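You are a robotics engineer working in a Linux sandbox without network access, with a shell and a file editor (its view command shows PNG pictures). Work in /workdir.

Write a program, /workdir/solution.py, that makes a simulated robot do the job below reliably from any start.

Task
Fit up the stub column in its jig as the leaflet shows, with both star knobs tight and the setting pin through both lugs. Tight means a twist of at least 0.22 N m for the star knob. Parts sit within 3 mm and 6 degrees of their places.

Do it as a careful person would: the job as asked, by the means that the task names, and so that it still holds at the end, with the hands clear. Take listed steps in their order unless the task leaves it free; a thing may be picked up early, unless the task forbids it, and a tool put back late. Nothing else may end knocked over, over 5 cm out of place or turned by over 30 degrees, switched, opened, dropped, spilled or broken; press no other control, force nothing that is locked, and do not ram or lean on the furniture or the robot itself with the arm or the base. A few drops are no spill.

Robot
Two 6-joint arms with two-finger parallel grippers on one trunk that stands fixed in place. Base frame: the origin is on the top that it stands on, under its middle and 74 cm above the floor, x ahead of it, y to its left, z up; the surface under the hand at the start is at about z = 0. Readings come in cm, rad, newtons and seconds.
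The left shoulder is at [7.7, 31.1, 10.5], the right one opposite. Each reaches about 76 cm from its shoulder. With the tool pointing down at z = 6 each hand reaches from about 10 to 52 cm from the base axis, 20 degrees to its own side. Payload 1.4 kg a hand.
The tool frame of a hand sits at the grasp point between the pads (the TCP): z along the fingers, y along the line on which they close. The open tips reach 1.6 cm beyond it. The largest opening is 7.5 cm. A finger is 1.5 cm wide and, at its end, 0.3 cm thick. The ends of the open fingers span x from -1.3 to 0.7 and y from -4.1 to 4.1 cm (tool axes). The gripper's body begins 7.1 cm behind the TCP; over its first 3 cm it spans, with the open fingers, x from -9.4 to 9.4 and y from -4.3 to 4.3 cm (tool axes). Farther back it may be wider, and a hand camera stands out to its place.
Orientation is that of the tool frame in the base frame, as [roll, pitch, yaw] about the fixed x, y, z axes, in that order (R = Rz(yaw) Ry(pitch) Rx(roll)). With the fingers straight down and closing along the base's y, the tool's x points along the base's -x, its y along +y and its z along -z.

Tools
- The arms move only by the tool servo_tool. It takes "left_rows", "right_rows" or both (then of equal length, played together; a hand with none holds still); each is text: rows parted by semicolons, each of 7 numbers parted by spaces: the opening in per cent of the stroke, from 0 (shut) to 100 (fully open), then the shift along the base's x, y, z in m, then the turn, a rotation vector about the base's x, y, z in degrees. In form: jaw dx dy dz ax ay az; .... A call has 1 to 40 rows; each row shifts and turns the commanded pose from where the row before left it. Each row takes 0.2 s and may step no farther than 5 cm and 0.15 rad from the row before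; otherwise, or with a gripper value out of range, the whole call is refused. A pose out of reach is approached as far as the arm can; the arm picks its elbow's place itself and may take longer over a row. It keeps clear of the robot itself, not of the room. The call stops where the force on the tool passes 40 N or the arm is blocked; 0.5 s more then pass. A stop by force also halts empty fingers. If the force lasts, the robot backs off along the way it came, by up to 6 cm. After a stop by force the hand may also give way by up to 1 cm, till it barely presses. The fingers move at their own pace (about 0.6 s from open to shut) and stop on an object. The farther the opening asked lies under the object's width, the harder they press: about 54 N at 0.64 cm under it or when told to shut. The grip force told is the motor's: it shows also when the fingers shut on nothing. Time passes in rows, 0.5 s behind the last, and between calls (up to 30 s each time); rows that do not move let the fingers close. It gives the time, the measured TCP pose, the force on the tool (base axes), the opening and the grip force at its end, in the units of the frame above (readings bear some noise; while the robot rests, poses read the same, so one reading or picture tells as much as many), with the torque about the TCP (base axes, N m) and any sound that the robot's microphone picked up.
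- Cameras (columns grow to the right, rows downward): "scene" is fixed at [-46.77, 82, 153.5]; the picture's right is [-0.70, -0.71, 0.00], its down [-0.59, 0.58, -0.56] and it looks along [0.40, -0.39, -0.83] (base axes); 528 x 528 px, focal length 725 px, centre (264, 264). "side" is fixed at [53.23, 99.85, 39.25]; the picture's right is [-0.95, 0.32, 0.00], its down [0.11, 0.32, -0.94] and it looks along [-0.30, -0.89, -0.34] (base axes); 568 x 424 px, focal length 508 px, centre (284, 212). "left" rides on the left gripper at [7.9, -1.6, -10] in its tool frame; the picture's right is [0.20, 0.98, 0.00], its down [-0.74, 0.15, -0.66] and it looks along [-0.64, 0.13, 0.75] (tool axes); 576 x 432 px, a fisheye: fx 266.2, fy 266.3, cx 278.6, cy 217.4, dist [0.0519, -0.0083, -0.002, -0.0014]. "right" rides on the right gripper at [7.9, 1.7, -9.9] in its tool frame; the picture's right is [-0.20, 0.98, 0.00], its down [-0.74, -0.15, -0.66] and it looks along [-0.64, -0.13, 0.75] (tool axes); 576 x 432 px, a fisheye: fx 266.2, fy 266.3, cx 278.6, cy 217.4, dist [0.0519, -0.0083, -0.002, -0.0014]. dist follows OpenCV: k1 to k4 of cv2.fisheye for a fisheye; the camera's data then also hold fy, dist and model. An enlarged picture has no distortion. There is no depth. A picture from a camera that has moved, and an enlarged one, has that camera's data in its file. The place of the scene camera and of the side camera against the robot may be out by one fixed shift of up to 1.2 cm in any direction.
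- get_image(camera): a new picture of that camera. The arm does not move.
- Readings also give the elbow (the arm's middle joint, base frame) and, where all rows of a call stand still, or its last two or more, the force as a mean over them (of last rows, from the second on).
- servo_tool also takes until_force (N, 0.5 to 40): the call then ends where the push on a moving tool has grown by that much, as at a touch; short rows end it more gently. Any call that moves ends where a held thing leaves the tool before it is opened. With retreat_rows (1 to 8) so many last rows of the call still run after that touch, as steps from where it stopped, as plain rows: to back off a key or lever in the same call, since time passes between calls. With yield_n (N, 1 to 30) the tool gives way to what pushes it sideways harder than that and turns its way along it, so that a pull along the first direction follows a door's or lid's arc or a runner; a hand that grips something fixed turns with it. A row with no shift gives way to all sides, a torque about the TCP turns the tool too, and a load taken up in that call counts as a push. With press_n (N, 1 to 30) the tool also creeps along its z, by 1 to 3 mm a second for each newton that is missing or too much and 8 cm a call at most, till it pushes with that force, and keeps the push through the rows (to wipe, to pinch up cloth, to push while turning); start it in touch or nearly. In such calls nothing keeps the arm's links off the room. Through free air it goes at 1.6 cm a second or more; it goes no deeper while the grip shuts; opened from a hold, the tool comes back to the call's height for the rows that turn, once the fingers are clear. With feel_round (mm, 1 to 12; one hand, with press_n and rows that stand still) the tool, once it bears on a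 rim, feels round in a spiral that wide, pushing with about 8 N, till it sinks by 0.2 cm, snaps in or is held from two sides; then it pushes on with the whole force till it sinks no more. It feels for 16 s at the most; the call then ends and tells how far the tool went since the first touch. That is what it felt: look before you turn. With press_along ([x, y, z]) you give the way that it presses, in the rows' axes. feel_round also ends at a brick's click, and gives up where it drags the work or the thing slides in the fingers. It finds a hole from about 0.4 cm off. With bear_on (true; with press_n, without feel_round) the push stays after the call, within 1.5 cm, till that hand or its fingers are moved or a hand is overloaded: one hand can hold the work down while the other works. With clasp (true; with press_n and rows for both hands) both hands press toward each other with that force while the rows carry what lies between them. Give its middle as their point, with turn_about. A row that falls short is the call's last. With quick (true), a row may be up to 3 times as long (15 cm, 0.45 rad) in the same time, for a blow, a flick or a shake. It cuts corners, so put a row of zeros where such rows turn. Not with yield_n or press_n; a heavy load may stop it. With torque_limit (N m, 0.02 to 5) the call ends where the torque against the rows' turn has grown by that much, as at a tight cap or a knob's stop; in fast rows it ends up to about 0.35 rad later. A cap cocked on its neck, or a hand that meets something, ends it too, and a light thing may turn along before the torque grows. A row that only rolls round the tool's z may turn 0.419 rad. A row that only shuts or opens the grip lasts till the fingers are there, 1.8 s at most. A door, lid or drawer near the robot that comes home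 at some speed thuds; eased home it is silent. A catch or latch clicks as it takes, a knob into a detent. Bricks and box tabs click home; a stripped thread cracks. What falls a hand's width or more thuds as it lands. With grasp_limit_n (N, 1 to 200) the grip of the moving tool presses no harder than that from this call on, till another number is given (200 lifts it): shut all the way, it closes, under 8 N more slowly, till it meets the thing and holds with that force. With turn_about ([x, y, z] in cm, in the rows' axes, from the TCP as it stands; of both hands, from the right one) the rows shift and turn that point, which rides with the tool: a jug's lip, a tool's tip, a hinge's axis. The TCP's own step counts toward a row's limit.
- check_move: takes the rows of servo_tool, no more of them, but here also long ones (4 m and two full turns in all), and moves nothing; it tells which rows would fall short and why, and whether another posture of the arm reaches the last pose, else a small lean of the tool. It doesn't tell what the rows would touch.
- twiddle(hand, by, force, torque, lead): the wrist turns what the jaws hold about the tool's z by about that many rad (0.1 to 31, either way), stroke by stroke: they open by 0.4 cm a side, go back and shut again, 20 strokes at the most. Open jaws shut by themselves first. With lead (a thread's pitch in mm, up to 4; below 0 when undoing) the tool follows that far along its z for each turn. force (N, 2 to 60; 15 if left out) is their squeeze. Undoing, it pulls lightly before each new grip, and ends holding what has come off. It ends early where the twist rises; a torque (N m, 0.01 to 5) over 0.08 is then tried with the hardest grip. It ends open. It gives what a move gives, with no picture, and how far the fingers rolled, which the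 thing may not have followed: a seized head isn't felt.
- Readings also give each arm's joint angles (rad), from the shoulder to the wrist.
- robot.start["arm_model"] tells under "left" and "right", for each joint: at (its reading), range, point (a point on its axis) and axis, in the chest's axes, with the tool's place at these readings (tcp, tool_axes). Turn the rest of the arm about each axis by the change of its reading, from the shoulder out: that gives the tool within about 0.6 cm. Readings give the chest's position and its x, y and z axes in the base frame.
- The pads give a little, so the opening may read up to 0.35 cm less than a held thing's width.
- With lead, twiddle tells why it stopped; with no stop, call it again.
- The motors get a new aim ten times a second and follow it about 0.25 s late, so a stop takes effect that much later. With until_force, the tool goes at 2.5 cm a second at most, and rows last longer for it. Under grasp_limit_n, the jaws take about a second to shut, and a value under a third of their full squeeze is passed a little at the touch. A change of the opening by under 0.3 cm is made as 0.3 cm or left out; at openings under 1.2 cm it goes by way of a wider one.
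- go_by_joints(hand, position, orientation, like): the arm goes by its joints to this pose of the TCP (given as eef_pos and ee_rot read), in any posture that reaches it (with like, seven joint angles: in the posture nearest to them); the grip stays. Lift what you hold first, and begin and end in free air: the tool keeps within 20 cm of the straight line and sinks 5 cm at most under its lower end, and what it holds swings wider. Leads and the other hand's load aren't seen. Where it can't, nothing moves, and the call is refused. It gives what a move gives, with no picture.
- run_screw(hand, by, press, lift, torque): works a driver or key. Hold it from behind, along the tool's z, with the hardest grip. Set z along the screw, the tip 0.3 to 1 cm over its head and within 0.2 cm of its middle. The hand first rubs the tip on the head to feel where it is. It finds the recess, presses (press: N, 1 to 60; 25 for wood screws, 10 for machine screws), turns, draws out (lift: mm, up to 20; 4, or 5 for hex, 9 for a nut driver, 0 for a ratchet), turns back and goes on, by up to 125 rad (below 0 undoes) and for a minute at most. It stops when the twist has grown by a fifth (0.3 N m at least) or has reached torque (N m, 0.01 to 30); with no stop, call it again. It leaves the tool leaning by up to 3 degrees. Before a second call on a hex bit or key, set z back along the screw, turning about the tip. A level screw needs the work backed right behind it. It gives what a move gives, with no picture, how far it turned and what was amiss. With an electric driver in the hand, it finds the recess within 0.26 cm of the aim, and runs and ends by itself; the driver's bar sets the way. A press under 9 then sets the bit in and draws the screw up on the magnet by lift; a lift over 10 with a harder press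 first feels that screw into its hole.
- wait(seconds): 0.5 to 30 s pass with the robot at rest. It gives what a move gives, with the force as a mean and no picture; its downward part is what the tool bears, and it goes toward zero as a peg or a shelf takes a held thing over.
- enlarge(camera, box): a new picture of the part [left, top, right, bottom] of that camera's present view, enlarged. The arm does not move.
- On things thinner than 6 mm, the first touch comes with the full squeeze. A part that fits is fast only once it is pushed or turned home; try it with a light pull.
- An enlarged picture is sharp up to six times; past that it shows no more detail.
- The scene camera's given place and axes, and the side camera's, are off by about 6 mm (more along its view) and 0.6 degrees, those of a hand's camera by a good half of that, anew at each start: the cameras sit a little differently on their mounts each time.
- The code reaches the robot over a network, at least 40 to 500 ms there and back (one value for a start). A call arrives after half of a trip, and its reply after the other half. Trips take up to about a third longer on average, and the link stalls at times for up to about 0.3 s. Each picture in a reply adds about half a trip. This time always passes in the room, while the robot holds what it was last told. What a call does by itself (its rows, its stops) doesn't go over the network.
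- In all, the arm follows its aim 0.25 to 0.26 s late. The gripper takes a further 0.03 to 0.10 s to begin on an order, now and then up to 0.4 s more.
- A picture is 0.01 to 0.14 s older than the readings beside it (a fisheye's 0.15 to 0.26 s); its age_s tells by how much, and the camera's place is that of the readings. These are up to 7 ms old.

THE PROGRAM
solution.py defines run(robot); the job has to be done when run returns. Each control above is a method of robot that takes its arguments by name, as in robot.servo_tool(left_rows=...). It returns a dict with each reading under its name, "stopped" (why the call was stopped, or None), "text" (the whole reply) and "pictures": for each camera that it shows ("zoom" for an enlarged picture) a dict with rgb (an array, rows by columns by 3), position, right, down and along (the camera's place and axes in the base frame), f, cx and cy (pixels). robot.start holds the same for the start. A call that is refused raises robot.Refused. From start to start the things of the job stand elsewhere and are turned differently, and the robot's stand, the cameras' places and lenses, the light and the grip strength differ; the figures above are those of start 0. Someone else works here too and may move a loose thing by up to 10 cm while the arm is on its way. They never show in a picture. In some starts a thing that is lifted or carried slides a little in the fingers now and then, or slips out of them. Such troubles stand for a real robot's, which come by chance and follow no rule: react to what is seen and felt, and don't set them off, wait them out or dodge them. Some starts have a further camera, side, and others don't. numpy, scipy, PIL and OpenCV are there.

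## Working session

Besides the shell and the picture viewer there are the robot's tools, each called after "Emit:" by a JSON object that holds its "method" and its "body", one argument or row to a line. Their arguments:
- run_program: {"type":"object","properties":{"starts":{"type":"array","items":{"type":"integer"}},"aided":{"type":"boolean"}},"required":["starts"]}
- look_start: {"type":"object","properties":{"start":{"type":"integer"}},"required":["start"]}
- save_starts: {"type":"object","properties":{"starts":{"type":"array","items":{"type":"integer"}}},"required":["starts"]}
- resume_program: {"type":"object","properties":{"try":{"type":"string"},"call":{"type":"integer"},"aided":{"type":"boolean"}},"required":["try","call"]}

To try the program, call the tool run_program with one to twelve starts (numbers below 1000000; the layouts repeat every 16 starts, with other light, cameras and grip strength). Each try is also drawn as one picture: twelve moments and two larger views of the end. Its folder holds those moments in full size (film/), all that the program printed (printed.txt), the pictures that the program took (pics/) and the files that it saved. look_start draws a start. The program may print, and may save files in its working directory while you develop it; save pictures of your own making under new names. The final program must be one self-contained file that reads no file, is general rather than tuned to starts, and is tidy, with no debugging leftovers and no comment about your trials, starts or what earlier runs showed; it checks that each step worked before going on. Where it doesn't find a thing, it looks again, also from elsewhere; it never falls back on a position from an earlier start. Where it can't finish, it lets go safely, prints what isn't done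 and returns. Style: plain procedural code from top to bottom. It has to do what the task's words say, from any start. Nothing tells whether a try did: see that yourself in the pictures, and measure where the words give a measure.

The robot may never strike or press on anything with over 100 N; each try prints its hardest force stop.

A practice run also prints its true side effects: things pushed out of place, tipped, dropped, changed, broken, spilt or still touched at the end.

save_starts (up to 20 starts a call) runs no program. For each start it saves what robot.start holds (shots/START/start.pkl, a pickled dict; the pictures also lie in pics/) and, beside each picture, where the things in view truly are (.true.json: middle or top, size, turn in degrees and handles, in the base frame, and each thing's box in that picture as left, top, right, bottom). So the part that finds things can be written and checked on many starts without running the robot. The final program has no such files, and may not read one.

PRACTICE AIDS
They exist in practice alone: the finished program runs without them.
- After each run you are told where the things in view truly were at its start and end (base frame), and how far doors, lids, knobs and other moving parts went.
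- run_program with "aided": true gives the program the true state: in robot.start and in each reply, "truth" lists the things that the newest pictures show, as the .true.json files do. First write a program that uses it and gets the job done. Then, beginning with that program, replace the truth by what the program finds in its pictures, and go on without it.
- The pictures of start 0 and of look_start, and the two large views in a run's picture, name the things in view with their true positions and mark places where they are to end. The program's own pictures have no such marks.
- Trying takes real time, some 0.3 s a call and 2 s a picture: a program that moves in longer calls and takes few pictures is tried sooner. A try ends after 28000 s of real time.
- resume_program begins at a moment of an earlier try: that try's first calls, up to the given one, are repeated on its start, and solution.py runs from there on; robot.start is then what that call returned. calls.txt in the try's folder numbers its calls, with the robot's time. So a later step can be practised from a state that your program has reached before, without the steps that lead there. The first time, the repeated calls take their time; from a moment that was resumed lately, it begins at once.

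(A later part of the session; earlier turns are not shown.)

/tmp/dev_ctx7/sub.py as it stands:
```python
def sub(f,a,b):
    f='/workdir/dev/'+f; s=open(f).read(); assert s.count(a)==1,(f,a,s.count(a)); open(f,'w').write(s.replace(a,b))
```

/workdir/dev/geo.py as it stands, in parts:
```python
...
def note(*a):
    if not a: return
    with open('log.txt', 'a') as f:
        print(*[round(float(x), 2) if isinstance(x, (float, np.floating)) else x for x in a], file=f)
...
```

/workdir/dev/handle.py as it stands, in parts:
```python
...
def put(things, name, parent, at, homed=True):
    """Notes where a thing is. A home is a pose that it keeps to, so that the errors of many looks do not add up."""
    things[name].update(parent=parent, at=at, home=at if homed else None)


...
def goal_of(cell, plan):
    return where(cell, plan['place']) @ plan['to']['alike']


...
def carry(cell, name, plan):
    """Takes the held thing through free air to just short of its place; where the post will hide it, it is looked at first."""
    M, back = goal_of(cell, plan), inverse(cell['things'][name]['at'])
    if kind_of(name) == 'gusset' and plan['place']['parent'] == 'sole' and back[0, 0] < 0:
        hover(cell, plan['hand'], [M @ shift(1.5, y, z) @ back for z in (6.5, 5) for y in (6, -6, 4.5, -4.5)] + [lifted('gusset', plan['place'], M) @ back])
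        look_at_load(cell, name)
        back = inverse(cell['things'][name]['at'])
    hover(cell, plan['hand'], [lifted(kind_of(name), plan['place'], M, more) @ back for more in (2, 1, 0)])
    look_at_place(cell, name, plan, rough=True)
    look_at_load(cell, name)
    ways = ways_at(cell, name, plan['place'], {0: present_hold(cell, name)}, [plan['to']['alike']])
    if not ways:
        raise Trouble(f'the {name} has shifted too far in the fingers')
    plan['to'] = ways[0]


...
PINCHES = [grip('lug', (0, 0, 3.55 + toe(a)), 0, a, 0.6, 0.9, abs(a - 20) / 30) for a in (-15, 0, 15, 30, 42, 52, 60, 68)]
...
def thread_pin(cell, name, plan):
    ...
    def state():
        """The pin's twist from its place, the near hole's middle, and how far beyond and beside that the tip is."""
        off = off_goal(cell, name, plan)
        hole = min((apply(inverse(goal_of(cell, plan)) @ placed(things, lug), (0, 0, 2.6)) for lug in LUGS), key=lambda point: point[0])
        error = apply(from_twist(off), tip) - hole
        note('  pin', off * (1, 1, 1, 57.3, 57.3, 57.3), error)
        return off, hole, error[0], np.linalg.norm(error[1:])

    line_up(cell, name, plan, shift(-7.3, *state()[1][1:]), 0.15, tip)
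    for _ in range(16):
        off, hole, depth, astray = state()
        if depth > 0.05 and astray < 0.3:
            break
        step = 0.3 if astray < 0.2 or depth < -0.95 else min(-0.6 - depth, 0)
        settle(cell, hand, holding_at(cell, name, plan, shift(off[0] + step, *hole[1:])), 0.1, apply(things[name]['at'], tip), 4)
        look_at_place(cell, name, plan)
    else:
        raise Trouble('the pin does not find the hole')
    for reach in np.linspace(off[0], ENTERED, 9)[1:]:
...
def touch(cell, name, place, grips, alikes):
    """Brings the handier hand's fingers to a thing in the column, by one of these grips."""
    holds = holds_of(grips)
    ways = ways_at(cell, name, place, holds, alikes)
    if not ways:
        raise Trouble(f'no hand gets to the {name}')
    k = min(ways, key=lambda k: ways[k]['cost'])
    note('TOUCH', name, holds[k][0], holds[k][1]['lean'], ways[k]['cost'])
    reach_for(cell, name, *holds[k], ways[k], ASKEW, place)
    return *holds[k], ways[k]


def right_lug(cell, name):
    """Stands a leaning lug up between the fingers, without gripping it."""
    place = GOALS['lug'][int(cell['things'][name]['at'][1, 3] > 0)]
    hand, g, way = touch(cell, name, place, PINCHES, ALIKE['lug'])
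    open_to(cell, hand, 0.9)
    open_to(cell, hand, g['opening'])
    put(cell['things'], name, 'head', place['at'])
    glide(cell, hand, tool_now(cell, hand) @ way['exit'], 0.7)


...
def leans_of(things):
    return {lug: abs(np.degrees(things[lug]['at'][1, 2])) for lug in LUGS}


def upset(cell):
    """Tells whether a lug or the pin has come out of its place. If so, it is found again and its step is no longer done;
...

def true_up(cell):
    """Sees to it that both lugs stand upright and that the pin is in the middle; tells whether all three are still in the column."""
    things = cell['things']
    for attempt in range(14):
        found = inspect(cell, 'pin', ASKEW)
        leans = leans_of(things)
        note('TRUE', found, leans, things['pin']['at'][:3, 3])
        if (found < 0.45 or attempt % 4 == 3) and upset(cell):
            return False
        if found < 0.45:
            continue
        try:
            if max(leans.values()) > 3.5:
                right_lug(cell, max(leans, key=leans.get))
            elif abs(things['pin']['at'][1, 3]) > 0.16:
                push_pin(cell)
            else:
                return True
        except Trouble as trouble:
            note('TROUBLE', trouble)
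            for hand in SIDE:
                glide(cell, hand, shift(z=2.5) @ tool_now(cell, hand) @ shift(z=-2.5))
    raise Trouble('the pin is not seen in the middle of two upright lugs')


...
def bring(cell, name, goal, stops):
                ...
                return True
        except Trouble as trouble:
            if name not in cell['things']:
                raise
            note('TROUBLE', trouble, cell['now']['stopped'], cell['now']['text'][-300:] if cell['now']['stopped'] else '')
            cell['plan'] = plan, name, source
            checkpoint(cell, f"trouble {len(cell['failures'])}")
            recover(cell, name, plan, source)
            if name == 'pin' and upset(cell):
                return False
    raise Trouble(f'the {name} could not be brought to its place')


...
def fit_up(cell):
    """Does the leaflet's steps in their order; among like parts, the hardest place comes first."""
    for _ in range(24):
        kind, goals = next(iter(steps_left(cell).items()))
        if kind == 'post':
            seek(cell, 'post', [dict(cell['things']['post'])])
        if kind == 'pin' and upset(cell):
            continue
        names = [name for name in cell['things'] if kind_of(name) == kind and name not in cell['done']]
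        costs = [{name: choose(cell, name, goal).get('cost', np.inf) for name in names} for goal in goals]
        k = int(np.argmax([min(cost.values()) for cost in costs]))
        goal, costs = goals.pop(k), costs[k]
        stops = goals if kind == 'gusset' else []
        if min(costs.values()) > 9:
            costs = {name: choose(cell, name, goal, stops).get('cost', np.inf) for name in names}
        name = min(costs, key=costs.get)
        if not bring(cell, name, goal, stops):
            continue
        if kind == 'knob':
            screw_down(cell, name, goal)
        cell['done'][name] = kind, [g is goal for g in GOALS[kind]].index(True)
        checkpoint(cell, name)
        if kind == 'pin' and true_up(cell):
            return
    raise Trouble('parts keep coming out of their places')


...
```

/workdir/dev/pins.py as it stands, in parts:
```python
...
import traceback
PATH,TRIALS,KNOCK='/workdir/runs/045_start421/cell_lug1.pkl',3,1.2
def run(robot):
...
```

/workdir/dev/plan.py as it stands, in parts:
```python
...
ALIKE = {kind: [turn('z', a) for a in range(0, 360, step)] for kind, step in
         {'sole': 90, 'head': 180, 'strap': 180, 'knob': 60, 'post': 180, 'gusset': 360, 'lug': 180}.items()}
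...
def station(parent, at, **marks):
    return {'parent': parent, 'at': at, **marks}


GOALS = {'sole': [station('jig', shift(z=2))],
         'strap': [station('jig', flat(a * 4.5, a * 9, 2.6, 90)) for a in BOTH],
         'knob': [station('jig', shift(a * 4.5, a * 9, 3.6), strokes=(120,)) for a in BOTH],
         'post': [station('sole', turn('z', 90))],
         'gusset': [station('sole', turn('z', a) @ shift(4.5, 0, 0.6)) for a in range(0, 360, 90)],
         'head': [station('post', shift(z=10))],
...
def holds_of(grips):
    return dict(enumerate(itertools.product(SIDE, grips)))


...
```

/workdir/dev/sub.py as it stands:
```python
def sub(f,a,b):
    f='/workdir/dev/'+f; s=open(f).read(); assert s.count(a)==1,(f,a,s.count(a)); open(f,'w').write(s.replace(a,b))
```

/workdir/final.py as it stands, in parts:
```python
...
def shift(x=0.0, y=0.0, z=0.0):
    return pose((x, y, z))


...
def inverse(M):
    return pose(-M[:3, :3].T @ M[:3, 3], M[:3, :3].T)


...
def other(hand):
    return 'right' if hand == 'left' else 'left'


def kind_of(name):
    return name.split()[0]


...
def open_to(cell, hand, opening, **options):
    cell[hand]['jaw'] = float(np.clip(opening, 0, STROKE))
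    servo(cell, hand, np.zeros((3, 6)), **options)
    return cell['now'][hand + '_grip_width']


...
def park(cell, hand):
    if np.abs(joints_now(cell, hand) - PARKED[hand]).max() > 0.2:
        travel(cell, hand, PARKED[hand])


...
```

View /workdir/runs/047_start421/film.png

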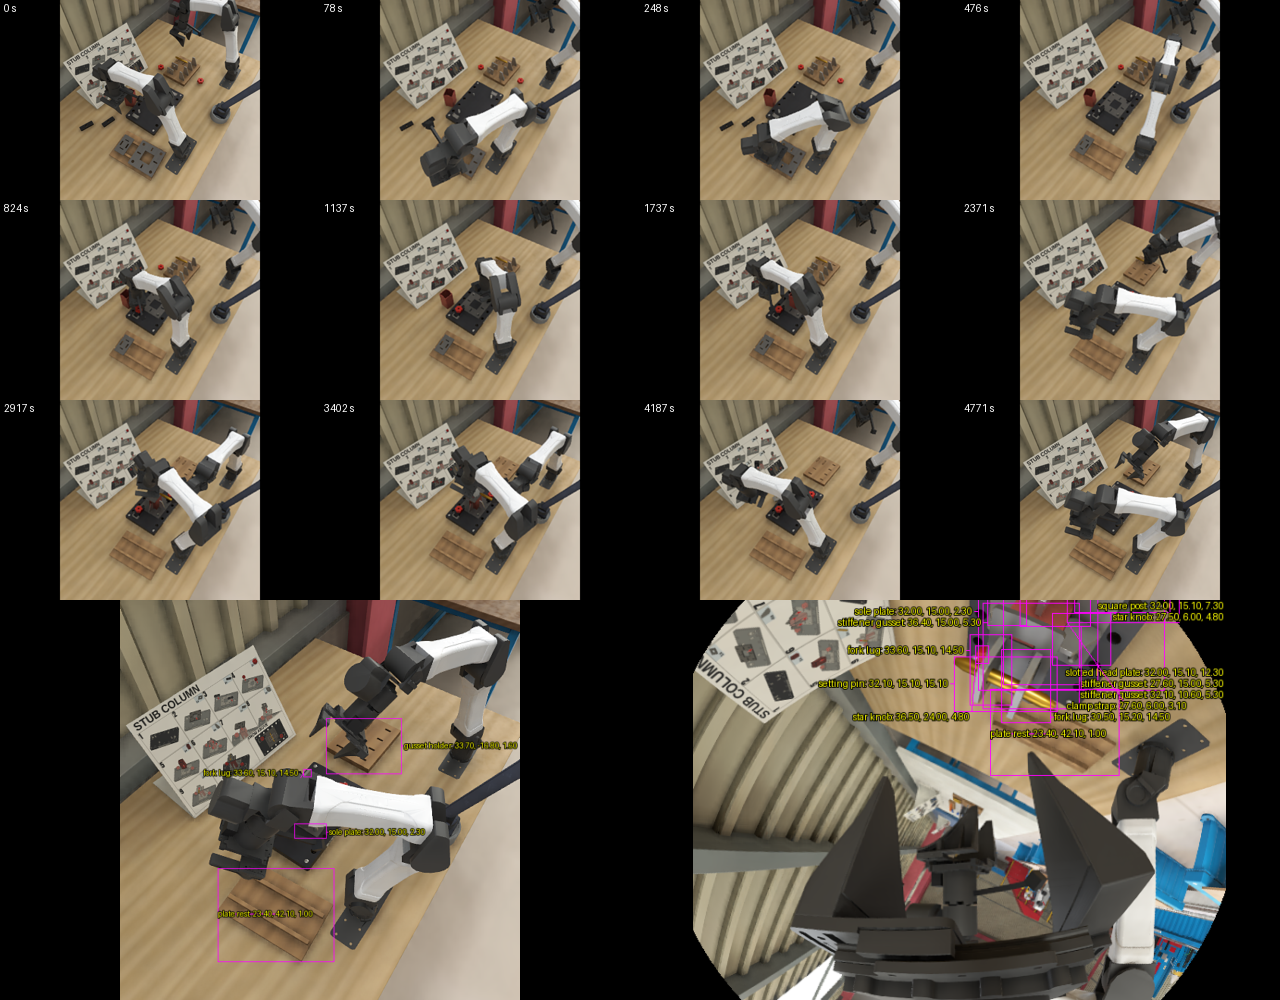

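```bash
cd /workdir; awk '/== TRIAL 0/{p=1} p' runs/047_start421/log.txt | grep -E "== TRIAL|TROUBLE|UPSET|^  pin|moved lug|lined|PICK|held up" | cut -c1-100 | awk '{print NR": "$0}' | sed -n 1,175p
```

```text
1: == TRIAL 0
2:   pin [-9.14  0.38  0.62 -0.59  0.11  0.42] [-3.04  0.4   0.61]
3:   lined 0.08 0.22 [-7.38  0.02 -0.    0.11  0.14  0.14]
4:   pin [-7.38  0.02 -0.    0.11  0.14  0.14] [-1.3   0.01 -0.01]
5:   pin [-6.91  0.02  0.15  0.13 -0.36  1.24] [-0.8   0.09  0.19]
6:   pin [-7.02  0.   -0.18  0.12  0.57 -1.01] [-0.93 -0.1  -0.22]
7:   pin [-6.84 -0.01  0.11 -0.39 -0.93 -0.01] [-0.73 -0.07  0.2 ]
8:   pin [-6.9   0.03 -0.04  0.25  0.45  0.03] [-0.78  0.02 -0.08]
9:   pin [-6.63  0.13  0.06 -0.3  -1.26  0.31] [-0.53  0.09  0.17]
10:   pin [-6.33 -0.06 -0.15  0.    1.2  -0.28] [-0.23 -0.1  -0.24]
11:   pin [-6.62 -0.01 -0.   -0.08 -0.04 -0.77] [-0.53 -0.09  0.01]
12:   pin [-6.53  0.1  -0.03  0.02  0.15  0.32] [-0.43  0.1  -0.03]
13:   pin [-6.37  0.06  0.06 -0.14 -0.3   0.2 ] [-0.3   0.02  0.1 ]
14:   pin [-6.04  0.09  0.06  0.29 -0.77 -0.22] [0.05 0.03 0.13]
15:   pin [-5.75  0.03  0.06  0.13 -0.79  0.57] [0.31 0.04 0.13]
16:   pin [-5.19  0.08  0.15  0.01  0.52 -0.08] [0.9  0.02 0.11]
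17:   pin [-4.79 -0.01  0.06 -0.1   1.49 -0.32] [ 1.29 -0.06 -0.06]
18:   pin [-4.2   0.04  0.05  0.36 -0.45  0.31] [1.89 0.02 0.09]
19:   pin [-3.86  0.04  0.03  0.21  0.33  0.76] [2.22 0.07 0.01]
20:   pin [-3.35  0.02  0.04  0.09 -0.13 -0.06] [ 2.74 -0.02  0.05]
21:   pin [-2.93  0.    0.04  0.02 -0.1   0.1 ] [ 3.14 -0.02  0.05]
22:   pin [-2.37  0.01  0.04 -0.05 -0.34 -0.21] [ 3.71 -0.03  0.07]
23:   pin [-1.81  0.08  0.13  0.35  0.26  0.49] [4.28 0.1  0.12]
24: == TRIAL 1
25:   pin [-8.41  0.12  0.31  0.21  0.27  0.33] [-2.31  0.14  0.29]
26:   lined 0.22 0.61 [-7.41  0.08  0.12 -0.28 -0.44  0.32]
27:   lined 0.24 0.95 [-7.46 -0.   -0.12 -0.46  0.82  0.08]
28:   lined 0.15 1.51 [-7.29  0.    0.04  0.24 -1.15  0.95]
29:   lined 0.19 1.22 [-7.22 -0.05 -0.05 -0.22  0.9  -0.79]
30:   pin [-7.22 -0.05 -0.05 -0.22  0.9  -0.79] [-1.1  -0.12 -0.12]
31:   pin [-6.9   0.21  0.13  0.28  0.06  0.41] [-0.8   0.2   0.15]
32:   pin [-6.9   0.02  0.02  0.16 -1.25  0.04] [-0.79  0.01  0.14]
33:   pin [-6.43 -0.05 -0.21  1.71  1.19 -0.3 ] [-0.3  -0.07 -0.31]
34:   pin [-6.7   0.03  0.09 -1.92 -0.2   0.12] [-0.58  0.01  0.13]
35:   pin [-6.65 -0.   -0.16 -0.14  0.08 -0.33] [-0.57 -0.05 -0.17]
36:   pin [-6.38  0.05  0.05 -0.03 -1.23  0.53] [-0.28  0.05  0.16]
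37:   pin [-5.98  0.06  0.09  0.16 -0.2  -0.22] [0.11 0.01 0.1 ]
38:   pin [-5.57  0.13  0.09  0.1   0.19 -1.03] [ 0.51 -0.02  0.09]
39:   pin [-4.79  0.1  -0.03 -0.13  1.01 -0.28] [ 1.31  0.02 -0.09]
40:   pin [-4.41  0.06 -0.05  0.24  0.29  0.13] [ 1.66  0.02 -0.06]
41:   pin [-4.03  0.07 -0.06  0.1   0.24  0.05] [ 2.07  0.02 -0.06]
42:   pin [-3.61  0.09 -0.01  0.33 -0.49  0.45] [2.47 0.07 0.04]
43:   pin [-2.75  0.04  0.02  0.32 -0.84 -0.21] [ 3.34 -0.02  0.1 ]
44:   pin [-2.39  0.07  0.02  0.09 -0.74 -0.63] [ 3.69 -0.05  0.09]
45:   pin [-1.85  0.08  0.09 -0.09 -0.55  0.26] [4.23 0.06 0.14]
46: == TRIAL 2
47:   pin [-8.5   0.44  0.96  0.35 -0.2   0.26] [-2.4   0.44  0.98]
48:   lined 0.42 1.6 [-7.61  0.16  0.09 -0.2  -1.54  0.38]
49:   lined 0.27 1.44 [-7.19  0.06 -0.14  0.22  1.33  0.5 ]
50:   lined 0.2 1.15 [-7.15  0.01 -0.07 -0.01  0.35 -1.1 ]
51:   lined 0.15 0.44 [-7.44 -0.05  0.01 -0.01 -0.14  0.42]
52:   pin [-7.44 -0.05  0.01 -0.01 -0.14  0.42] [-1.36 -0.04  0.02]
53:   pin [-7.19 -0.02 -0.31 -0.19  0.62  0.64] [-1.12  0.02 -0.35]
54:   pin [-7.02  0.17  0.07 -0.16 -1.46 -0.08] [-0.92  0.1   0.19]
55:   pin [-6.92  0.07 -0.16  0.32  0.81  0.56] [-0.82  0.08 -0.22]
56:   pin [-6.71 -0.13  0.07 -0.39  0.82 -0.64] [-0.62 -0.21  0.02]
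57:   pin [-6.71 -0.03 -0.1   0.06  0.14 -0.44] [-0.62 -0.1  -0.1 ]
58:   pin [-6.67  0.09  0.07 -0.36 -1.07  0.71] [-0.59  0.08  0.17]
59:   pin [-6.3   0.09  0.09  0.03 -0.31 -0.07] [-0.22  0.03  0.14]
60:   pin [-5.98  0.13  0.03  0.18 -0.95 -0.43] [0.1  0.02 0.11]
61:   pin [-5.48  0.1   0.05  0.08 -0.55  0.12] [0.6  0.07 0.09]
62:   pin [-5.1   0.08 -0.05 -0.2  -0.01  0.3 ] [ 0.96  0.07 -0.06]
63:   pin [-4.32  0.08  0.04  0.34 -0.59  0.16] [1.74 0.05 0.08]
64:   pin [-4.04  0.09  0.06  0.37 -0.24 -0.05] [2.03 0.04 0.08]
65:   pin [-3.42  0.09  0.08  0.17  0.13 -0.44] [2.63 0.02 0.06]
66:   pin [-2.72  0.06  0.07  0.08 -0.15  0.01] [3.35 0.02 0.08]
67:   pin [-2.51  0.06  0.06 -0.09 -0.28  0.07] [3.54 0.03 0.07]
68:   pin [-2.04  0.05  0.06 -0.04  0.08  0.16] [4.03 0.01 0.05]
69:    moved lug 1 [ 0.02 -0.07  0.22 20.87 -0.05  0.16]
70:    moved lug 2 [ 0.01 -0.1   0.06 -1.87  0.27 -0.26]
71: UPSET {}
72:   pin [-8.09 -0.17 -0.19  0.85  0.56  0.38] [-2.99 -0.19 -0.28]
73:    held up 0.84 [ 0.69 -0.41  0.3  -0.06  0.02 -0.02]
74:   lined 0.69 1.64 [-7.42  0.19 -0.65  1.53 -0.38  0.48]
75:   lined 0.18 0.73 [-7.44  0.08 -0.09 -0.6  -0.32  0.25]
76:    held up 0.78 [ 0.38 -0.23  0.65  0.04  0.01 -0.01]
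77:   lined 0.65 1.97 [-7.38  0.04 -0.58 -1.68  0.29  1.  ]
78:   lined 0.05 1.11 [-7.32  0.09  0.06  0.08  0.02 -1.1 ]
79:   pin [-7.32  0.09  0.06  0.08  0.02 -1.1 ] [-1.24 -0.03  0.05]
80:   pin [-7.26  0.08  0.04 -0.09 -0.35 -0.04] [-1.19  0.05  0.05]
81:    held up 0.77 [ 0.76 -0.14 -0.1   0.    0.02  0.  ]
82:   pin [-7.37  0.12  0.48  0.38 -0.78 -0.17] [-1.28  0.11  0.52]
83:   pin [-7.33  0.03 -0.04 -0.24  0.11  0.16] [-1.26  0.03 -0.06]
84:    held up 0.76 [ 0.77 -0.02  0.06  0.01 -0.   -0.01]
85:   pin [-7.44 -0.03  0.08 -0.36  0.3   0.18] [-1.37 -0.03  0.05]
86:   pin [-7.38  0.06 -0.16 -0.24  0.08 -0.  ] [-1.3   0.06 -0.18]
87:    held up 0.82 [ 0.77 -0.13  0.47  0.02  0.   -0.  ]
88:   pin [-7.39 -0.06 -0.11 -0.65  0.27  0.2 ] [-1.31 -0.04 -0.15]
89:   pin [-7.25  0.02  0.13 -0.27 -0.05  0.04] [-1.16  0.03  0.11]
90:    held up 0.93 [ 0.85  0.07 -0.49  0.02  0.01 -0.  ]
91:   pin [-7.32 -0.13  0.3  -0.51  0.1  -0.05] [-1.24 -0.12  0.27]
92:   pin [-7.29 -0.   -0.08 -0.08  0.02  0.59] [-1.21  0.05 -0.1 ]
93:    held up 0.79 [ 0.8   0.03 -0.2  -0.01 -0.   -0.03]
94:   pin [-7.3   0.16  0.32  0.43  0.36  0.45] [-1.23  0.18  0.29]
95:   pin [-7.21  0.11 -0.03 -0.51  0.07  0.03] [-1.13  0.1  -0.05]
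96:    held up 0.82 [ 0.78 -0.26 -0.05  0.02 -0.   -0.  ]
97:   pin [-7.44  0.14 -0.08 -1.17  0.24  0.27] [-1.36  0.17 -0.12]
98:   pin [-7.42  0.14 -0.02 -0.03 -0.04  0.05] [-1.33  0.15 -0.03]
99:   pin [-7.22  0.13  0.08  0.01 -1.24  0.75] [-1.13  0.2   0.16]
100:    held up 0.8 [ 0.76 -0.28  0.02 -0.    0.07 -0.02]
101:   pin [-7.36  0.19  0.12  0.46 -2.32  0.39] [-1.27  0.25  0.29]
102: TROUBLE the pin does not find the hole None 
103:    moved lug 1 [-0.01 -0.06  0.17 21.03 -0.08  0.35]
104:    moved lug 2 [-0.01 -0.02  0.04 -1.1   0.14 -0.27]
105: UPSET {}
106:   pin [-8.66  0.4   1.04  0.97  0.07 -0.16] [-3.58  0.4   1.02]
107:   lined 0.24 2.02 [-7.44  0.03  0.03 -0.62 -1.29  1.44]
108:   lined 0.22 1.11 [-7.34 -0.1  -0.08 -0.21  0.96 -0.52]
109:   lined 0.28 0.73 [-7.04 -0.05 -0.02 -0.13 -0.09 -0.71]
110:   lined 0.05 0.32 [-7.25 -0.04  0.03 -0.28 -0.    0.16]
111:   pin [-7.25 -0.04  0.03 -0.28 -0.    0.16] [-1.16 -0.03  0.03]
112:   pin [-7.11  0.2   0.08  0.38 -0.81  0.97] [-1.02  0.25  0.14]
113:   pin [-6.99 -0.04  0.01 -0.13  0.54 -1.12] [-0.88 -0.12 -0.05]
114:   pin [-6.42 -0.02  0.07 -0.21 -0.35  0.89] [-0.33  0.05  0.1 ]
115:   pin [-6.24  0.15  0.06  0.41 -0.52  0.38] [-0.14  0.19  0.09]
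116:   pin [-6.54 -0.06 -0.08 -0.15 -0.06 -0.94] [-0.45 -0.12 -0.1 ]
117:   pin [-6.38  0.08  0.09 -0.15 -0.33  1.13] [-0.27  0.17  0.1 ]
118:   pin [-5.98  0.06 -0.01  0.12  0.58 -0.1 ] [ 0.12  0.04 -0.07]
119:   pin [-5.66  0.02  0.08  0.39  0.41 -0.32] [ 0.41 -0.01  0.04]
120:   pin [-5.14  0.14  0.01  0.14 -0.03 -0.63] [ 0.95  0.11 -0.  ]
121:   pin [-4.11 -0.04 -0.13 -0.14 -0.03 -1.24] [ 1.97 -0.12 -0.14]
122:   pin [-4.02 -0.02 -0.23 -0.49  0.32 -0.01] [ 2.07 -0.   -0.27]
123:   pin [-3.67  0.08 -0.21  0.29  0.47  0.18] [ 2.41  0.12 -0.26]
124:   pin [-3.63 -0.02 -0.24  0.06 -0.43  0.51] [ 2.46  0.04 -0.21]
125: TROUBLE the pin does not go straight through the lugs None 
126:    moved lug 1 [-0.01 -0.03  0.09 35.92  0.57  0.8 ]
127:    moved lug 2 [-0.04 -0.07  0.11 16.51  0.12 -0.56]
128: UPSET {}
129:   pin [-8.06 -0.07 -0.23 -0.38 -0.06 -0.24] [-3.52  0.01  0.17]
130:    held up 1.35 [ 1.3   0.02 -0.37  0.01  0.    0.01]
131:   lined 1.2 2.13 [-8.48 -0.05 -0.22 -1.25 -0.19 -1.72]
132:   lined 0.38 0.9 [-7.61  0.02 -0.34 -0.06 -0.29  0.85]
133:    held up 0.8 [ 0.8  -0.13 -0.12  0.    0.02 -0.04]
134:   lined 0.58 1.82 [-7.77  0.05 -0.22  0.22 -0.01  1.81]
135:    held up 0.79 [ 0.65  0.02 -0.5  -0.01  0.01 -0.04]
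136:   lined 0.56 1.58 [-7.75  0.01 -0.17  0.4  -0.13  1.52]
137:   pin [-7.75  0.01 -0.17  0.4  -0.13  1.52] [-3.21  0.23  0.23]
138:    held up 1.02 [ 0.5   0.07 -0.84 -0.02  0.01 -0.04]
139:   pin [-7.75 -0.05 -0.14  0.2  -0.    1.21] [-3.22  0.15  0.25]
140:    held up 0.79 [ 0.55  0.1  -0.77 -0.01  0.01 -0.03]
141:   pin [-7.78 -0.07 -0.28  0.08  0.01  0.84] [-3.24  0.1   0.12]
142:    held up 0.88 [ 0.45  0.09 -0.71 -0.01  0.01 -0.02]
143:   pin [-7.71  0.17 -0.16  0.46 -0.02  0.79] [-3.17  0.34  0.24]
144:    held up 0.95 [ 0.48 -0.   -0.96 -0.02  0.01 -0.02]
145:   pin [-7.57 -0.1   0.08  0.49  0.3   1.24] [-3.04  0.1   0.45]
146:    held up 0.76 [ 0.39  0.28 -0.86 -0.02  0.   -0.03]
147:   pin [-7.53  0.   -0.01  0.24 -0.01  0.37] [-2.99  0.13  0.38]
148:    held up 0.76 [ 0.49  0.03 -0.81 -0.02  0.01 -0.01]
149:   pin [-7.53  0.   -0.01  0.19 -0.01  0.31] [-2.99  0.13  0.38]
150:    held up 0.99 [ 0.69 -0.14 -0.95 -0.03  0.01 -0.02]
151:   pin [-7.52  0.2   0.01  0.77  0.13  0.86] [-2.99  0.37  0.39]
152:    held up 0.97 [ 0.52 -0.09 -1.04 -0.03  0.   -0.03]
153:   pin [-7.53  0.13 -0.04  0.83  0.03  0.55] [-2.99  0.27  0.35]
154:    held up 0.99 [ 0.54 -0.01 -0.93 -0.03  0.01 -0.02]
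155:   pin [-7.48  0.    0.12  0.69  0.01  0.72] [-2.94  0.16  0.52]
156:    held up 0.87 [ 0.48  0.18 -0.86 -0.02  0.   -0.01]
157:   pin [-7.53  0.06 -0.01  0.33  0.09  0.47] [-2.99  0.19  0.37]
158:    held up 0.86 [ 0.63  0.19 -0.89 -0.02  0.   -0.02]
159:   pin [-7.51 -0.1   0.02  0.47 -0.04  0.05] [-2.98  0.    0.41]
160:    held up 0.95 [ 0.48  0.19 -0.94 -0.02  0.01 -0.  ]
161:   pin [-7.51 -0.11  0.07  0.59  0.1   0.41] [-2.98  0.03  0.45]
162:    held up 0.98 [ 0.45  0.22 -0.84 -0.02  0.   -0.01]
163:   pin [-7.46 -0.05  0.16  0.92  0.28  0.81] [-2.92  0.12  0.54]
164:    held up 1.08 [ 0.56  0.23 -1.14 -0.04 -0.   -0.02]
165:   pin [-7.45  0.08  0.2   0.98  0.07  0.56] [-2.92  0.22  0.58]
166:    held up 1.04 [ 0.51  0.2  -1.21 -0.03  0.   -0.02]
167:   pin [-7.48 -0.05  0.11  0.7   0.25  0.78] [-2.94  0.11  0.48]
168:    held up 0.99 [ 0.46  0.24 -0.9  -0.02 -0.   -0.02]
169: TROUBLE the pin does not find the hole None 
170:    moved lug 1 [-0.07  0.09  0.06  1.04 -0.28 -1.02]
171:    moved lug 1 [ 0.09 -0.06  0.03  4.95  0.12 -0.25]
172:    moved lug 2 [ 0.02 -0.04  0.11 16.61  0.23 -0.25]
173: UPSET {}
174: PICK pin right lean 42 cost 13.48 t 3544.7
175:   pin [-8.61  0.18  0.68  0.02  0.81 -0.24] [-4.32  0.27  1.09]
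```

```bash
cd /workdir; sed -n 1,313p dev/arm.py | sed -n 95,313p
```

```text
            M = placed(things, name)
            blocks = blocks + [(M @ frame, half) for frame, half in BLOCKS[kind_of(name)]]
    return blocks


def gaps_to(frame, half, points):
    """How far points are outside a block, given by its frame and its half sizes."""
    outside = np.abs((points - frame[:3, 3]) @ frame[:3, :3]) - half
    return np.linalg.norm(np.maximum(outside, 0), axis=-1) + np.minimum(outside.max(-1), 0)


def gaps_round(frames, balls, blocks):
    """The gaps, for each posture, from the arm's outer links and these balls on its tool to the bench and to each near block."""
    everything = np.concatenate([carried(frames[k], ARM_BALLS[k]) for k in (2, 3)] + [carried(frames[-1], balls)], 1)
    centres, radii = everything[..., :3], everything[..., 3]
    near = [(frame, half) for frame, half in blocks if half.max() > 7 or gaps_to(frame, half, frames[-1][:, :3, 3]).min() < 25]
    return [(gaps - radii).min(1) for gaps in [centres[..., 2]] + [gaps_to(frame, half, centres) for frame, half in near]]


def clearance(cell, hand, q, balls, blocks):
    """The least gap, for each row of joint angles, from the arm to the bench and the blocks,
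    and to the limits that the robot keeps, by its readings, round its own body."""
    true, read = links(cell[hand], np.atleast_2d(q)), links(DRAWN[hand], np.atleast_2d(q) - cell[hand]['offsets'])
    limbs = np.concatenate([carried(read[k], ARM_BALLS[k]) for k in (1, 2)], 1)
    own = carried(read[-1], balls[(balls[:, 3] > 0) & (balls[:, 3] < 3)])[:, :, None] - limbs[:, None] * (1, 1, 1, -1)
    own = (np.linalg.norm(own[..., :3], axis=3) - own[..., 3]).min((1, 2), initial=9) + 1.2
    return np.min(gaps_round(true, balls, blocks) + [gaps + cell[hand]['daring'] for gaps in [own] + gaps_round(read, balls, SHUNNED)[1:]], 0)


def leeway(arm, q):
    """How far the nearest joint, or its reading, is from its limit."""
    if q is None:
        return -1.0
    both = np.array([q, q - arm['offsets']])
    return np.minimum(both - LOWEST, HIGHEST - both).min() + arm['daring'] / 25


def load_balls(cell, hand):
    balls = [hand_balls(hand, cell['now'][hand + '_grip_width'])]
    for name, thing in cell['things'].items():
        if thing['parent'] == hand:
            balls.append(thing_balls(kind_of(name), thing['at']))
    return np.vstack(balls)


def between(a, b, step=0.04):
    return np.linspace(a, b, int(np.abs(b - a).max() / step) + 2)


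def route(cell, hand, goal):
    """Joint angles to pass through, so that the arm and its load stay clear on the way to the goal.
    Random paths grow from both ends till two can be joined; the berth is lessened where none can."""
    start, balls, blocks = joints_now(cell, hand), load_balls(cell, hand), obstacles(cell, hand)
    ends, rng = np.array([start, goal]), np.random.default_rng(len(cell['failures']))
    places, gaps = links(cell[hand], ends)[-1][:, :3, 3], clearance(cell, hand, ends, balls, blocks)

    def free(a, b):
        for step in (0.2, 0.03):
            q = between(a, b, step)
            away = np.linalg.norm(links(cell[hand], q)[-1][:, None, :3, 3] - places, axis=2)
            if (clearance(cell, hand, q, balls, blocks) < np.minimum(berth, (gaps - 0.15 + 0.06 * berth * away).min(1))).any():
                return False
        return True

    def length(path):
        return np.linalg.norm(np.diff(path, axis=0), axis=1).sum()

    for berth in (2.5, 1.6, 1.0):
        if free(start, goal):
            return [start, goal]
        trees, found = ([[start]], [[goal]]), []
        for count in range(500):
            side = count % 2
            path = trees[side][int(len(trees[side]) * rng.random() ** 2)]
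            step = rng.normal(size=6) * (0.3, 0.25, 0.3, 0.3, 0.3, 0.4) + rng.random() * np.array([0, -0.6, 0, 0.1, 0, 0])
            q = np.clip(path[-1] + rng.uniform(0.1, 0.7 + count / 500) * step, LOWEST + 0.15, HIGHEST - 0.15)
            if q[2] > 0.4 and free(path[-1], q):
                trees[side].append(path + [q])
                joins = sorted((path + [q] + rest[::-1] for rest in trees[1 - side]), key=length)
                found += [join[::1 - 2 * side] for join in joins[:3] if free(q, join[len(path) + 1])]
            if len(found) > 5 or found and count > 150:
                break
        if found:
            path = min(found, key=length)
            for k in range(len(path) - 2, 0, -1):
                if free(path[k - 1], path[k + 1]):
                    del path[k]
            return path
    raise Trouble(f'the {hand} arm has no clear way')


# ---------------------------------------------------------------- moving

def step_between(a, b):
    """The shift, and the turn about the TCP, from one pose to another, in the base's axes."""
    return np.r_[b[:3, 3] - a[:3, 3], Rotation.from_matrix(b[:3, :3] @ a[:3, :3].T).as_rotvec()]


def servo(cell, hand, steps, **options):
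    jaw = 100 * cell[hand]['jaw'] / STROKE
    rows = [' '.join(f'{v:.5f}' for v in (jaw, *step[:3] / 100, *np.degrees(step[3:]))) for step in np.array(steps, float)]
    for first in range(0, len(rows), 40):
        try:
            cell['now'] = cell['robot'].servo_tool(**{hand + '_rows': ';'.join(rows[first:first + 40])}, **options)
        except cell['robot'].Refused as refusal:
            note('REFUSED', refusal)
            return str(refusal)
        if cell['now']['stopped']:
            note('STOP', hand, cell['now']['stopped'], cell['now'][hand + '_wrist_force'], cell['now'][hand + '_eef_pos'])
            break
    cell['things'][hand]['at'] = tool_now(cell, hand)
    return cell['now']['stopped']


def eased(count):
    """From 0 to 1 in so many gentle steps, and one more to come to rest."""
    t = np.r_[np.linspace(0, 1, count + 1), 1]
    return t * t * (3 - 2 * t)


def travel(cell, hand, goal):
    """Goes through free air to these joint angles."""
    if leeway(cell[hand], goal) < -0.01:
        raise Trouble(f'the {hand} arm falls short')
    cell[hand]['drift'] = np.eye(4)
    path = np.array(route(cell, hand, goal)) - cell[hand]['offsets']
    # The arm sags more as it stretches, so each leg is short and begins from a new reading.
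    legs = [np.linspace(a, b, int(np.abs(b - a)[1:3].max() / 0.5) + 2)[1:] for a, b in zip(path, path[1:])]
    for stop in np.vstack(legs):
        start = joints_read(cell, hand)
        tools = links(DRAWN[hand], np.linspace(start, stop, 21))[-1]
        pace = np.abs([step_between(a, b) for a, b in zip(tools, tools[1:])])
        count = int(30 * max(np.linalg.norm(pace[:, :3], axis=1).max() / 3.5, np.linalg.norm(pace[:, 3:], axis=1).max() / 0.13)) + 3
        tools = links(DRAWN[hand], start + eased(count)[:, None] * (stop - start))[-1]
        if servo(cell, hand, [step_between(a, b) for a, b in zip(tools, tools[1:])]):
            raise Trouble(f'the {hand} arm was stopped on its way')
    reach = np.linalg.norm(tool_now(cell, hand)[:2, 3] - DRAWN[hand]['foot'][:2])
    cell[hand]['drift'] = shift(z=-0.015 * max(reach - 30, 0))


def come_to_rest(cell, hand):
    for _ in range(8):
        before = cell['now'][hand + '_eef_pos']
        cell['now'] = cell['robot'].wait(seconds=0.5)
        if np.linalg.norm(np.subtract(cell['now'][hand + '_eef_pos'], before)) < 0.04:
            break
        note('   swings', np.subtract(cell['now'][hand + '_eef_pos'], before))
    cell['things'][hand]['at'] = tool_now(cell, hand)


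def step_to(cell, hand, tool):
    """The step of the readings that takes the true tool to this pose."""
    step = step_between(tool_now(cell, hand), tool)
    read, true = jacobian(DRAWN[hand], joints_read(cell, hand)), jacobian(cell[hand], joints_now(cell, hand))
    weights = np.array([1, 1, 1, 20, 20, 20])
    A = true * weights[:, None]
    return step + (read - true) @ np.linalg.solve(A.T @ A + 0.5 * np.eye(6), A.T @ (step * weights))


def glide(cell, hand, tool, speed=1.0, **options):
    """Goes straight to a pose close by, by so many cm a row."""
    step = step_to(cell, hand, tool)
    count = int(1.5 * max(np.linalg.norm(step[:3]) / speed, np.linalg.norm(step[3:]) / 0.06)) + 1
    return servo(cell, hand, np.diff(eased(count))[:, None] * step, **options)


def sweep(cell, hand, tools, **options):
    """Moves the tool as from each of these poses to the next."""
    drift = cell[hand]['drift']
    q = [joints_for(cell[hand], pose(M[:3, 3] - drift[:3, 3], drift[:3, :3].T @ M[:3, :3])) for M in tools]
    if any(angles is None for angles in q):
        raise Trouble(f'the {hand} arm falls short')
    tools = links(DRAWN[hand], np.array(q) - cell[hand]['offsets'])[-1]
    return servo(cell, hand, [step_between(a, b) for a, b in zip(tools, tools[1:])] + [np.zeros(6)], **options)


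def rise(cell, hand, height, rows=3):
    return servo(cell, hand, np.outer(np.diff(eased(rows)), (0, 0, height, 0, 0, 0)))


def miss(cell, hand, tool, point=(0, 0, 0)):
    """How far, in cm and degrees, a point of the tool is from where this pose would put it."""
    step = step_between(tool_now(cell, hand) @ shift(*point), tool @ shift(*point))
    return np.linalg.norm(step[:3]), np.degrees(np.linalg.norm(step[3:]))


def held_up(cell, hand, start, sent, most):
    """Tells whether the tool has fallen so far short of the steps sent since a reading, and if so eases off."""
    lost = (sent - step_between(start, tool_read(cell['now'], hand)))[:3] @ unit(sent[:3] + 1e-9)
    if lost > most:
        note('   held up', lost, sent)
        servo(cell, hand, np.outer([-0.4, -0.3, 0], sent * min(lost / np.linalg.norm(sent[:3]), 1)))
    return lost > most


def settle(cell, hand, tool, within=0.1, point=(0, 0, 0), tries=6):
    """Goes to a pose close by and nudges the tool until it rests there in spite of the joints' friction."""
    far, turned = miss(cell, hand, tool)
    start, sent = tool_read(cell['now'], hand), step_to(cell, hand, tool)
    if far > 0.8 or turned > 4:
        if glide(cell, hand, tool, 0.8):
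            raise Trouble(f'something is in the way of the {hand} hand')
        if held_up(cell, hand, start, sent, 1 + 0.1 * far):
            return
    start, sent = tool_read(cell['now'], hand), np.zeros(6)
    for _ in range(tries):
        far, turned = miss(cell, hand, tool, point)
        step = step_to(cell, hand, tool)
        if far < within and turned < 0.2 + 6 * within or far > 5 or turned > 14:
            return
        sent += 0.9 * step
        if servo(cell, hand, np.outer([0.5, 0.4, 0, 0], step)) or held_up(cell, hand, start, sent, 0.75):
            return


def open_to(cell, hand, opening, **options):
    cell[hand]['jaw'] = float(np.clip(opening, 0, STROKE))
    servo(cell, hand, np.zeros((3, 6)), **options)
    return cell['now'][hand + '_grip_width']
```

```bash
cd /workdir; awk '/== TRIAL 2/{p=1} p' runs/047_start421/log.txt | grep -A14 -m1 "moved lug 1" | cut -c1-150;  awk '/== TRIAL 2/{p=1} p' runs/047_start421/log.txt | grep -B3 -A8 -m3 "held up" | grep -E "look|held" | cut -c1-150
```

```text
   moved lug 1 [ 0.02 -0.07  0.22 20.87 -0.05  0.16]
look 97 jig jigg=0.74/205 hand [-0.19 -0.12 -0.05  0.03 -0.19 -0.22]
   moved jig [ 0.  0.  0.  0.  0. -0.]
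AGAIN lug 2 lug 2 0.58 0.59 56.39 58.05
look 98 lug 2 jigg=0.73/169 lug2=0.58/308 hand [ 0.01 -0.    0.01 -0.05  0.01 -0.08]
   moved lug 2 [ 0.01 -0.1   0.06 -1.87  0.27 -0.26]
UPSET {}
look 99 head jigg=0.69/265 head=0.71/45 pinn=0.59/20 hand [-0.19  0.08  0.14 -0.01 -0.36  0.24]
   moved head [-0.04  0.01  0.    0.19  0.33 -0.21]
   moved pin [ 0.   -0.07 -0.05 -0.03  0.77 -0.95]
   slide 0.25 0.35 -6.82 27.63
   slide 0.55 0.1 -37.17 27.63
   slide 0.85 0.09 -41.8 27.63
   slide 1.15 0.02 -39.84 27.63
   slide 1.45 0.03 -57.64 27.63
   held up 0.84 [ 0.69 -0.41  0.3  -0.06  0.02 -0.02]
look 101 head jigg=0.72/219 head=0.61/134 pinn=0.76/129 hand [ 0.24 -0.06 -0.04 -0.09  0.04 -0.28]
look 102 head jigg=0.68/214 head=0.59/166 pinn=0.77/131 hand [-0.16  0.05  0.01  0.08  0.    0.16]
   held up 0.78 [ 0.38 -0.23  0.65  0.04  0.01 -0.01]
look 103 head jigg=0.68/214 head=0.64/147 pinn=0.65/130 hand [ 0.15 -0.04  0.   -0.   -0.03 -0.18]
look 104 head jigg=0.67/208 head=0.67/169 pinn=0.78/131 hand [-0.07  0.03 -0.03  0.   -0.02  0.03]
   held up 0.77 [ 0.76 -0.14 -0.1   0.    0.02  0.  ]
look 106 head jigg=0.65/200 head=0.67/217 pinn=0.81/132 hand [ 0.24 -0.11  0.01 -0.04  0.05 -0.22]
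look 107 head jigg=0.70/207 head=0.65/162 pinn=0.80/131 hand [-0.21  0.09  0.02  0.01 -0.05  0.26]
```

```bash
cd /workdir; dev/S 047_start421:w96 96 w101 101 106 w106; sed -n 1,96p dev/see.py | grep -n -A42 "^def view"; grep -n -A14 "^def park" dev/*.py | cut -c1-190
```

```text
52:def viewpoint(cell, hand, target, distance, roll=None, sides=None):
53-    """The cost and the joint angles of a pose from which the hand's camera sees a point from about that far,
54-    from above or from one of these sides."""
55-    rng, now = np.random.default_rng(int(cell['now']['time'])), joints_now(cell, hand)
56-    choices = []
57-    for _ in range(1200):
58-        slant = abs(rng.normal(0, 30)) if sides is None else rng.uniform(0, 70)
59-        far, aside = distance * rng.uniform(0.8, 1.25), rng.uniform((-32, -18), (-6, 18))
60-        eye = pose(target) @ turn('zxz', (rng.uniform(0, 360), 180 - slant, rng.uniform(0, 360))) @ shift(z=-far)
61-        q = joints_for(cell[hand], eye @ turn('xy', aside) @ inverse(cell[hand]['mount']))
62-        if leeway(cell[hand], q) > 0.12 and q[2] > 0.5:
63-            cost = slant / 25 if sides is None else 4 * np.arccos((-sides @ eye[:3, 2]).max())
64-            cost += max(aside[0] + 18, 0) / 12 + 4 * abs(np.log(far / distance)) + (0.25 * np.abs(q - now).sum() if roll is None else abs(q[5] - roll))
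65-            choices.append((cost, q))
66-    balls, blocks = load_balls(cell, hand), obstacles(cell)
67-    for cost, q in sorted(choices, key=lambda choice: choice[0]):
68-        if clearance(cell, hand, q, balls, blocks)[0] > 3:
69-            return cost, q
70-    return np.inf, None
71-
72-
73:def view(cell, target, distance, hands=SIDE, roll=None, sides=None):
74-    """Has the handier arm look at a point and keeps the picture; tells which hand that is, if any could."""
75-    _, q, hand = min(((*viewpoint(cell, hand, target, distance, roll, sides), hand) for hand in hands), key=lambda choice: choice[0])
76-    if q is None:
77-        return None
78-    try:
79-        park(cell, other(hand))
80-        travel(cell, hand, q)
81-        if cell[hand]['jaw'] < STROKE and not any(thing['parent'] == hand for thing in cell['things'].values()):
82-            open_to(cell, hand, STROKE)
83-    except Trouble:
84-        return None
85-    cell['views'].append({'hand': hand, 'picture': wide_picture(cell, hand), 'joints': joints_read(cell, hand),
86-                          'opening': cell['now'][hand + '_grip_width']})
87-    return hand
88-
89-
90-def tool_of(cell, seen):
91-    return links(cell[seen['hand']], seen['joints'] + cell[seen['hand']]['offsets'])[-1]
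92-
93-
94-def park(cell, hand):
95-    if np.abs(joints_now(cell, hand) - PARKED[hand]).max() > 0.2:
96-        travel(cell, hand, PARKED[hand])
dev/see.py:94:def park(cell, hand):
dev/see.py-95-    if np.abs(joints_now(cell, hand) - PARKED[hand]).max() > 0.2:
dev/see.py-96-        travel(cell, hand, PARKED[hand])
```

View /tmp/a.png

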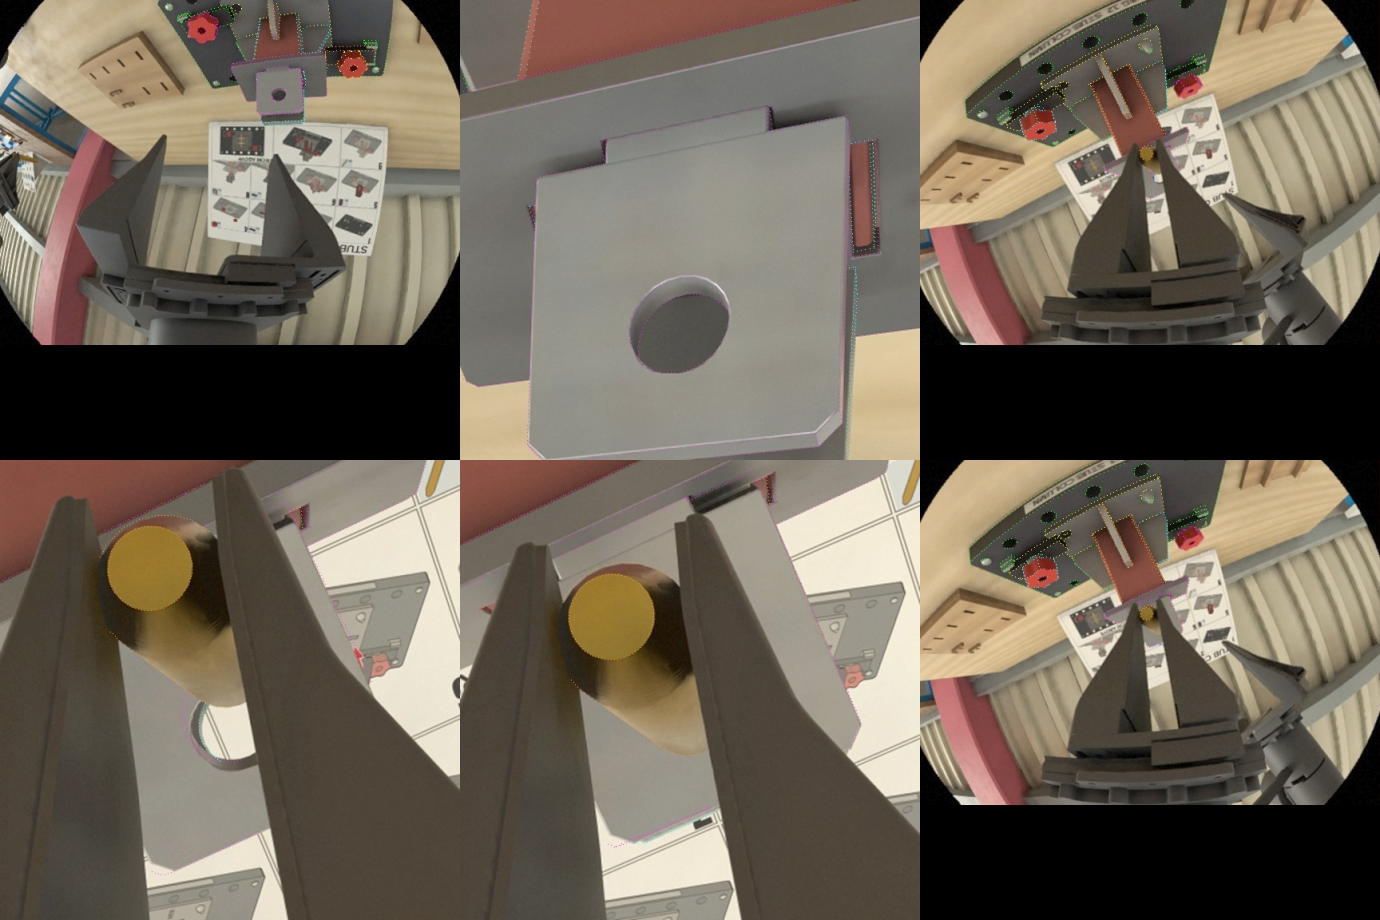

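```bash
cd /workdir/dev; python - <<'E'
from sub import sub
sub('handle.py','''    M, back = goal_of(cell, plan), inverse(cell['things'][name]['at'])
    if kind_of(name) == 'gusset' and''','''    M, back = goal_of(cell, plan), inverse(cell['things'][name]['at'])
    park(cell, other(plan['hand']))
    if kind_of(name) == 'gusset' and''')
sub('handle.py','''    """Brings the handier hand's fingers to a thing in the column, by one of these grips."""
    holds = holds_of(grips)
''','''    """Brings the fingers of the handier free hand to a thing in the column, by one of these grips."""
    holds = {k: hold for k, hold in holds_of(grips).items() if hold[0] != cell['things']['pin']['parent']}
''')
sub('handle.py','''    """Stands a leaning lug up between the fingers, without gripping it."""
    place = GOALS['lug'][int(cell['things'][name]['at'][1, 3] > 0)]
    hand, g, way = touch(cell, name, place, PINCHES, ALIKE['lug'])
    open_to(cell, hand, 0.9)
    open_to(cell, hand, g['opening'])
    put(cell['things'], name, 'head', place['at'])
''','''    """Stands a leaning lug up between the fingers, without gripping it; one that leans far is only brought part of the way."""
    at = cell['things'][name]['at']
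    upright, top = GOALS['lug'][int(at[1, 3] > 0)]['at'], 4.4 * at[1, 2]
    hand, g, way = touch(cell, name, station('head', shift(y=top - np.clip(top, -0.8, 0.8)) @ upright), PINCHES, ALIKE['lug'])
    open_to(cell, hand, 0.9)
    open_to(cell, hand, g['opening'])
    put(cell['things'], name, 'head', upright)
''')
sub('handle.py','''def true_up(cell):''','''def lugs_ready(cell):
    """Tells whether both lugs are in their slots, and stands up any that leans before the pin is in."""
    things = cell['things']
    for _ in range(4):
        if upset(cell):
            return False
        leans = leans_of(things)
        note('LEANS', leans)
        if max(leans.values()) < 3.5 or things['pin']['parent'] == 'head':
            break
        with contextlib.suppress(Trouble):
            right_lug(cell, max(leans, key=leans.get))
    return True


def true_up(cell):''')
sub('handle.py',"if name == 'pin' and upset(cell):","if name == 'pin' and not lugs_ready(cell):")
sub('handle.py',"if kind == 'pin' and upset(cell):","if kind == 'pin' and not lugs_ready(cell):")
sub('handle.py',"    for _ in range(16):\n        off, hole, depth, astray = state()","    for _ in range(22):\n        off, hole, depth, astray = state()")
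sub('pins.py',"cell_lug1.pkl',3,1.2","cell_lug1.pkl',0,1.2")
E
cp pins.py ../solution.py
```

```text
(no output)
```

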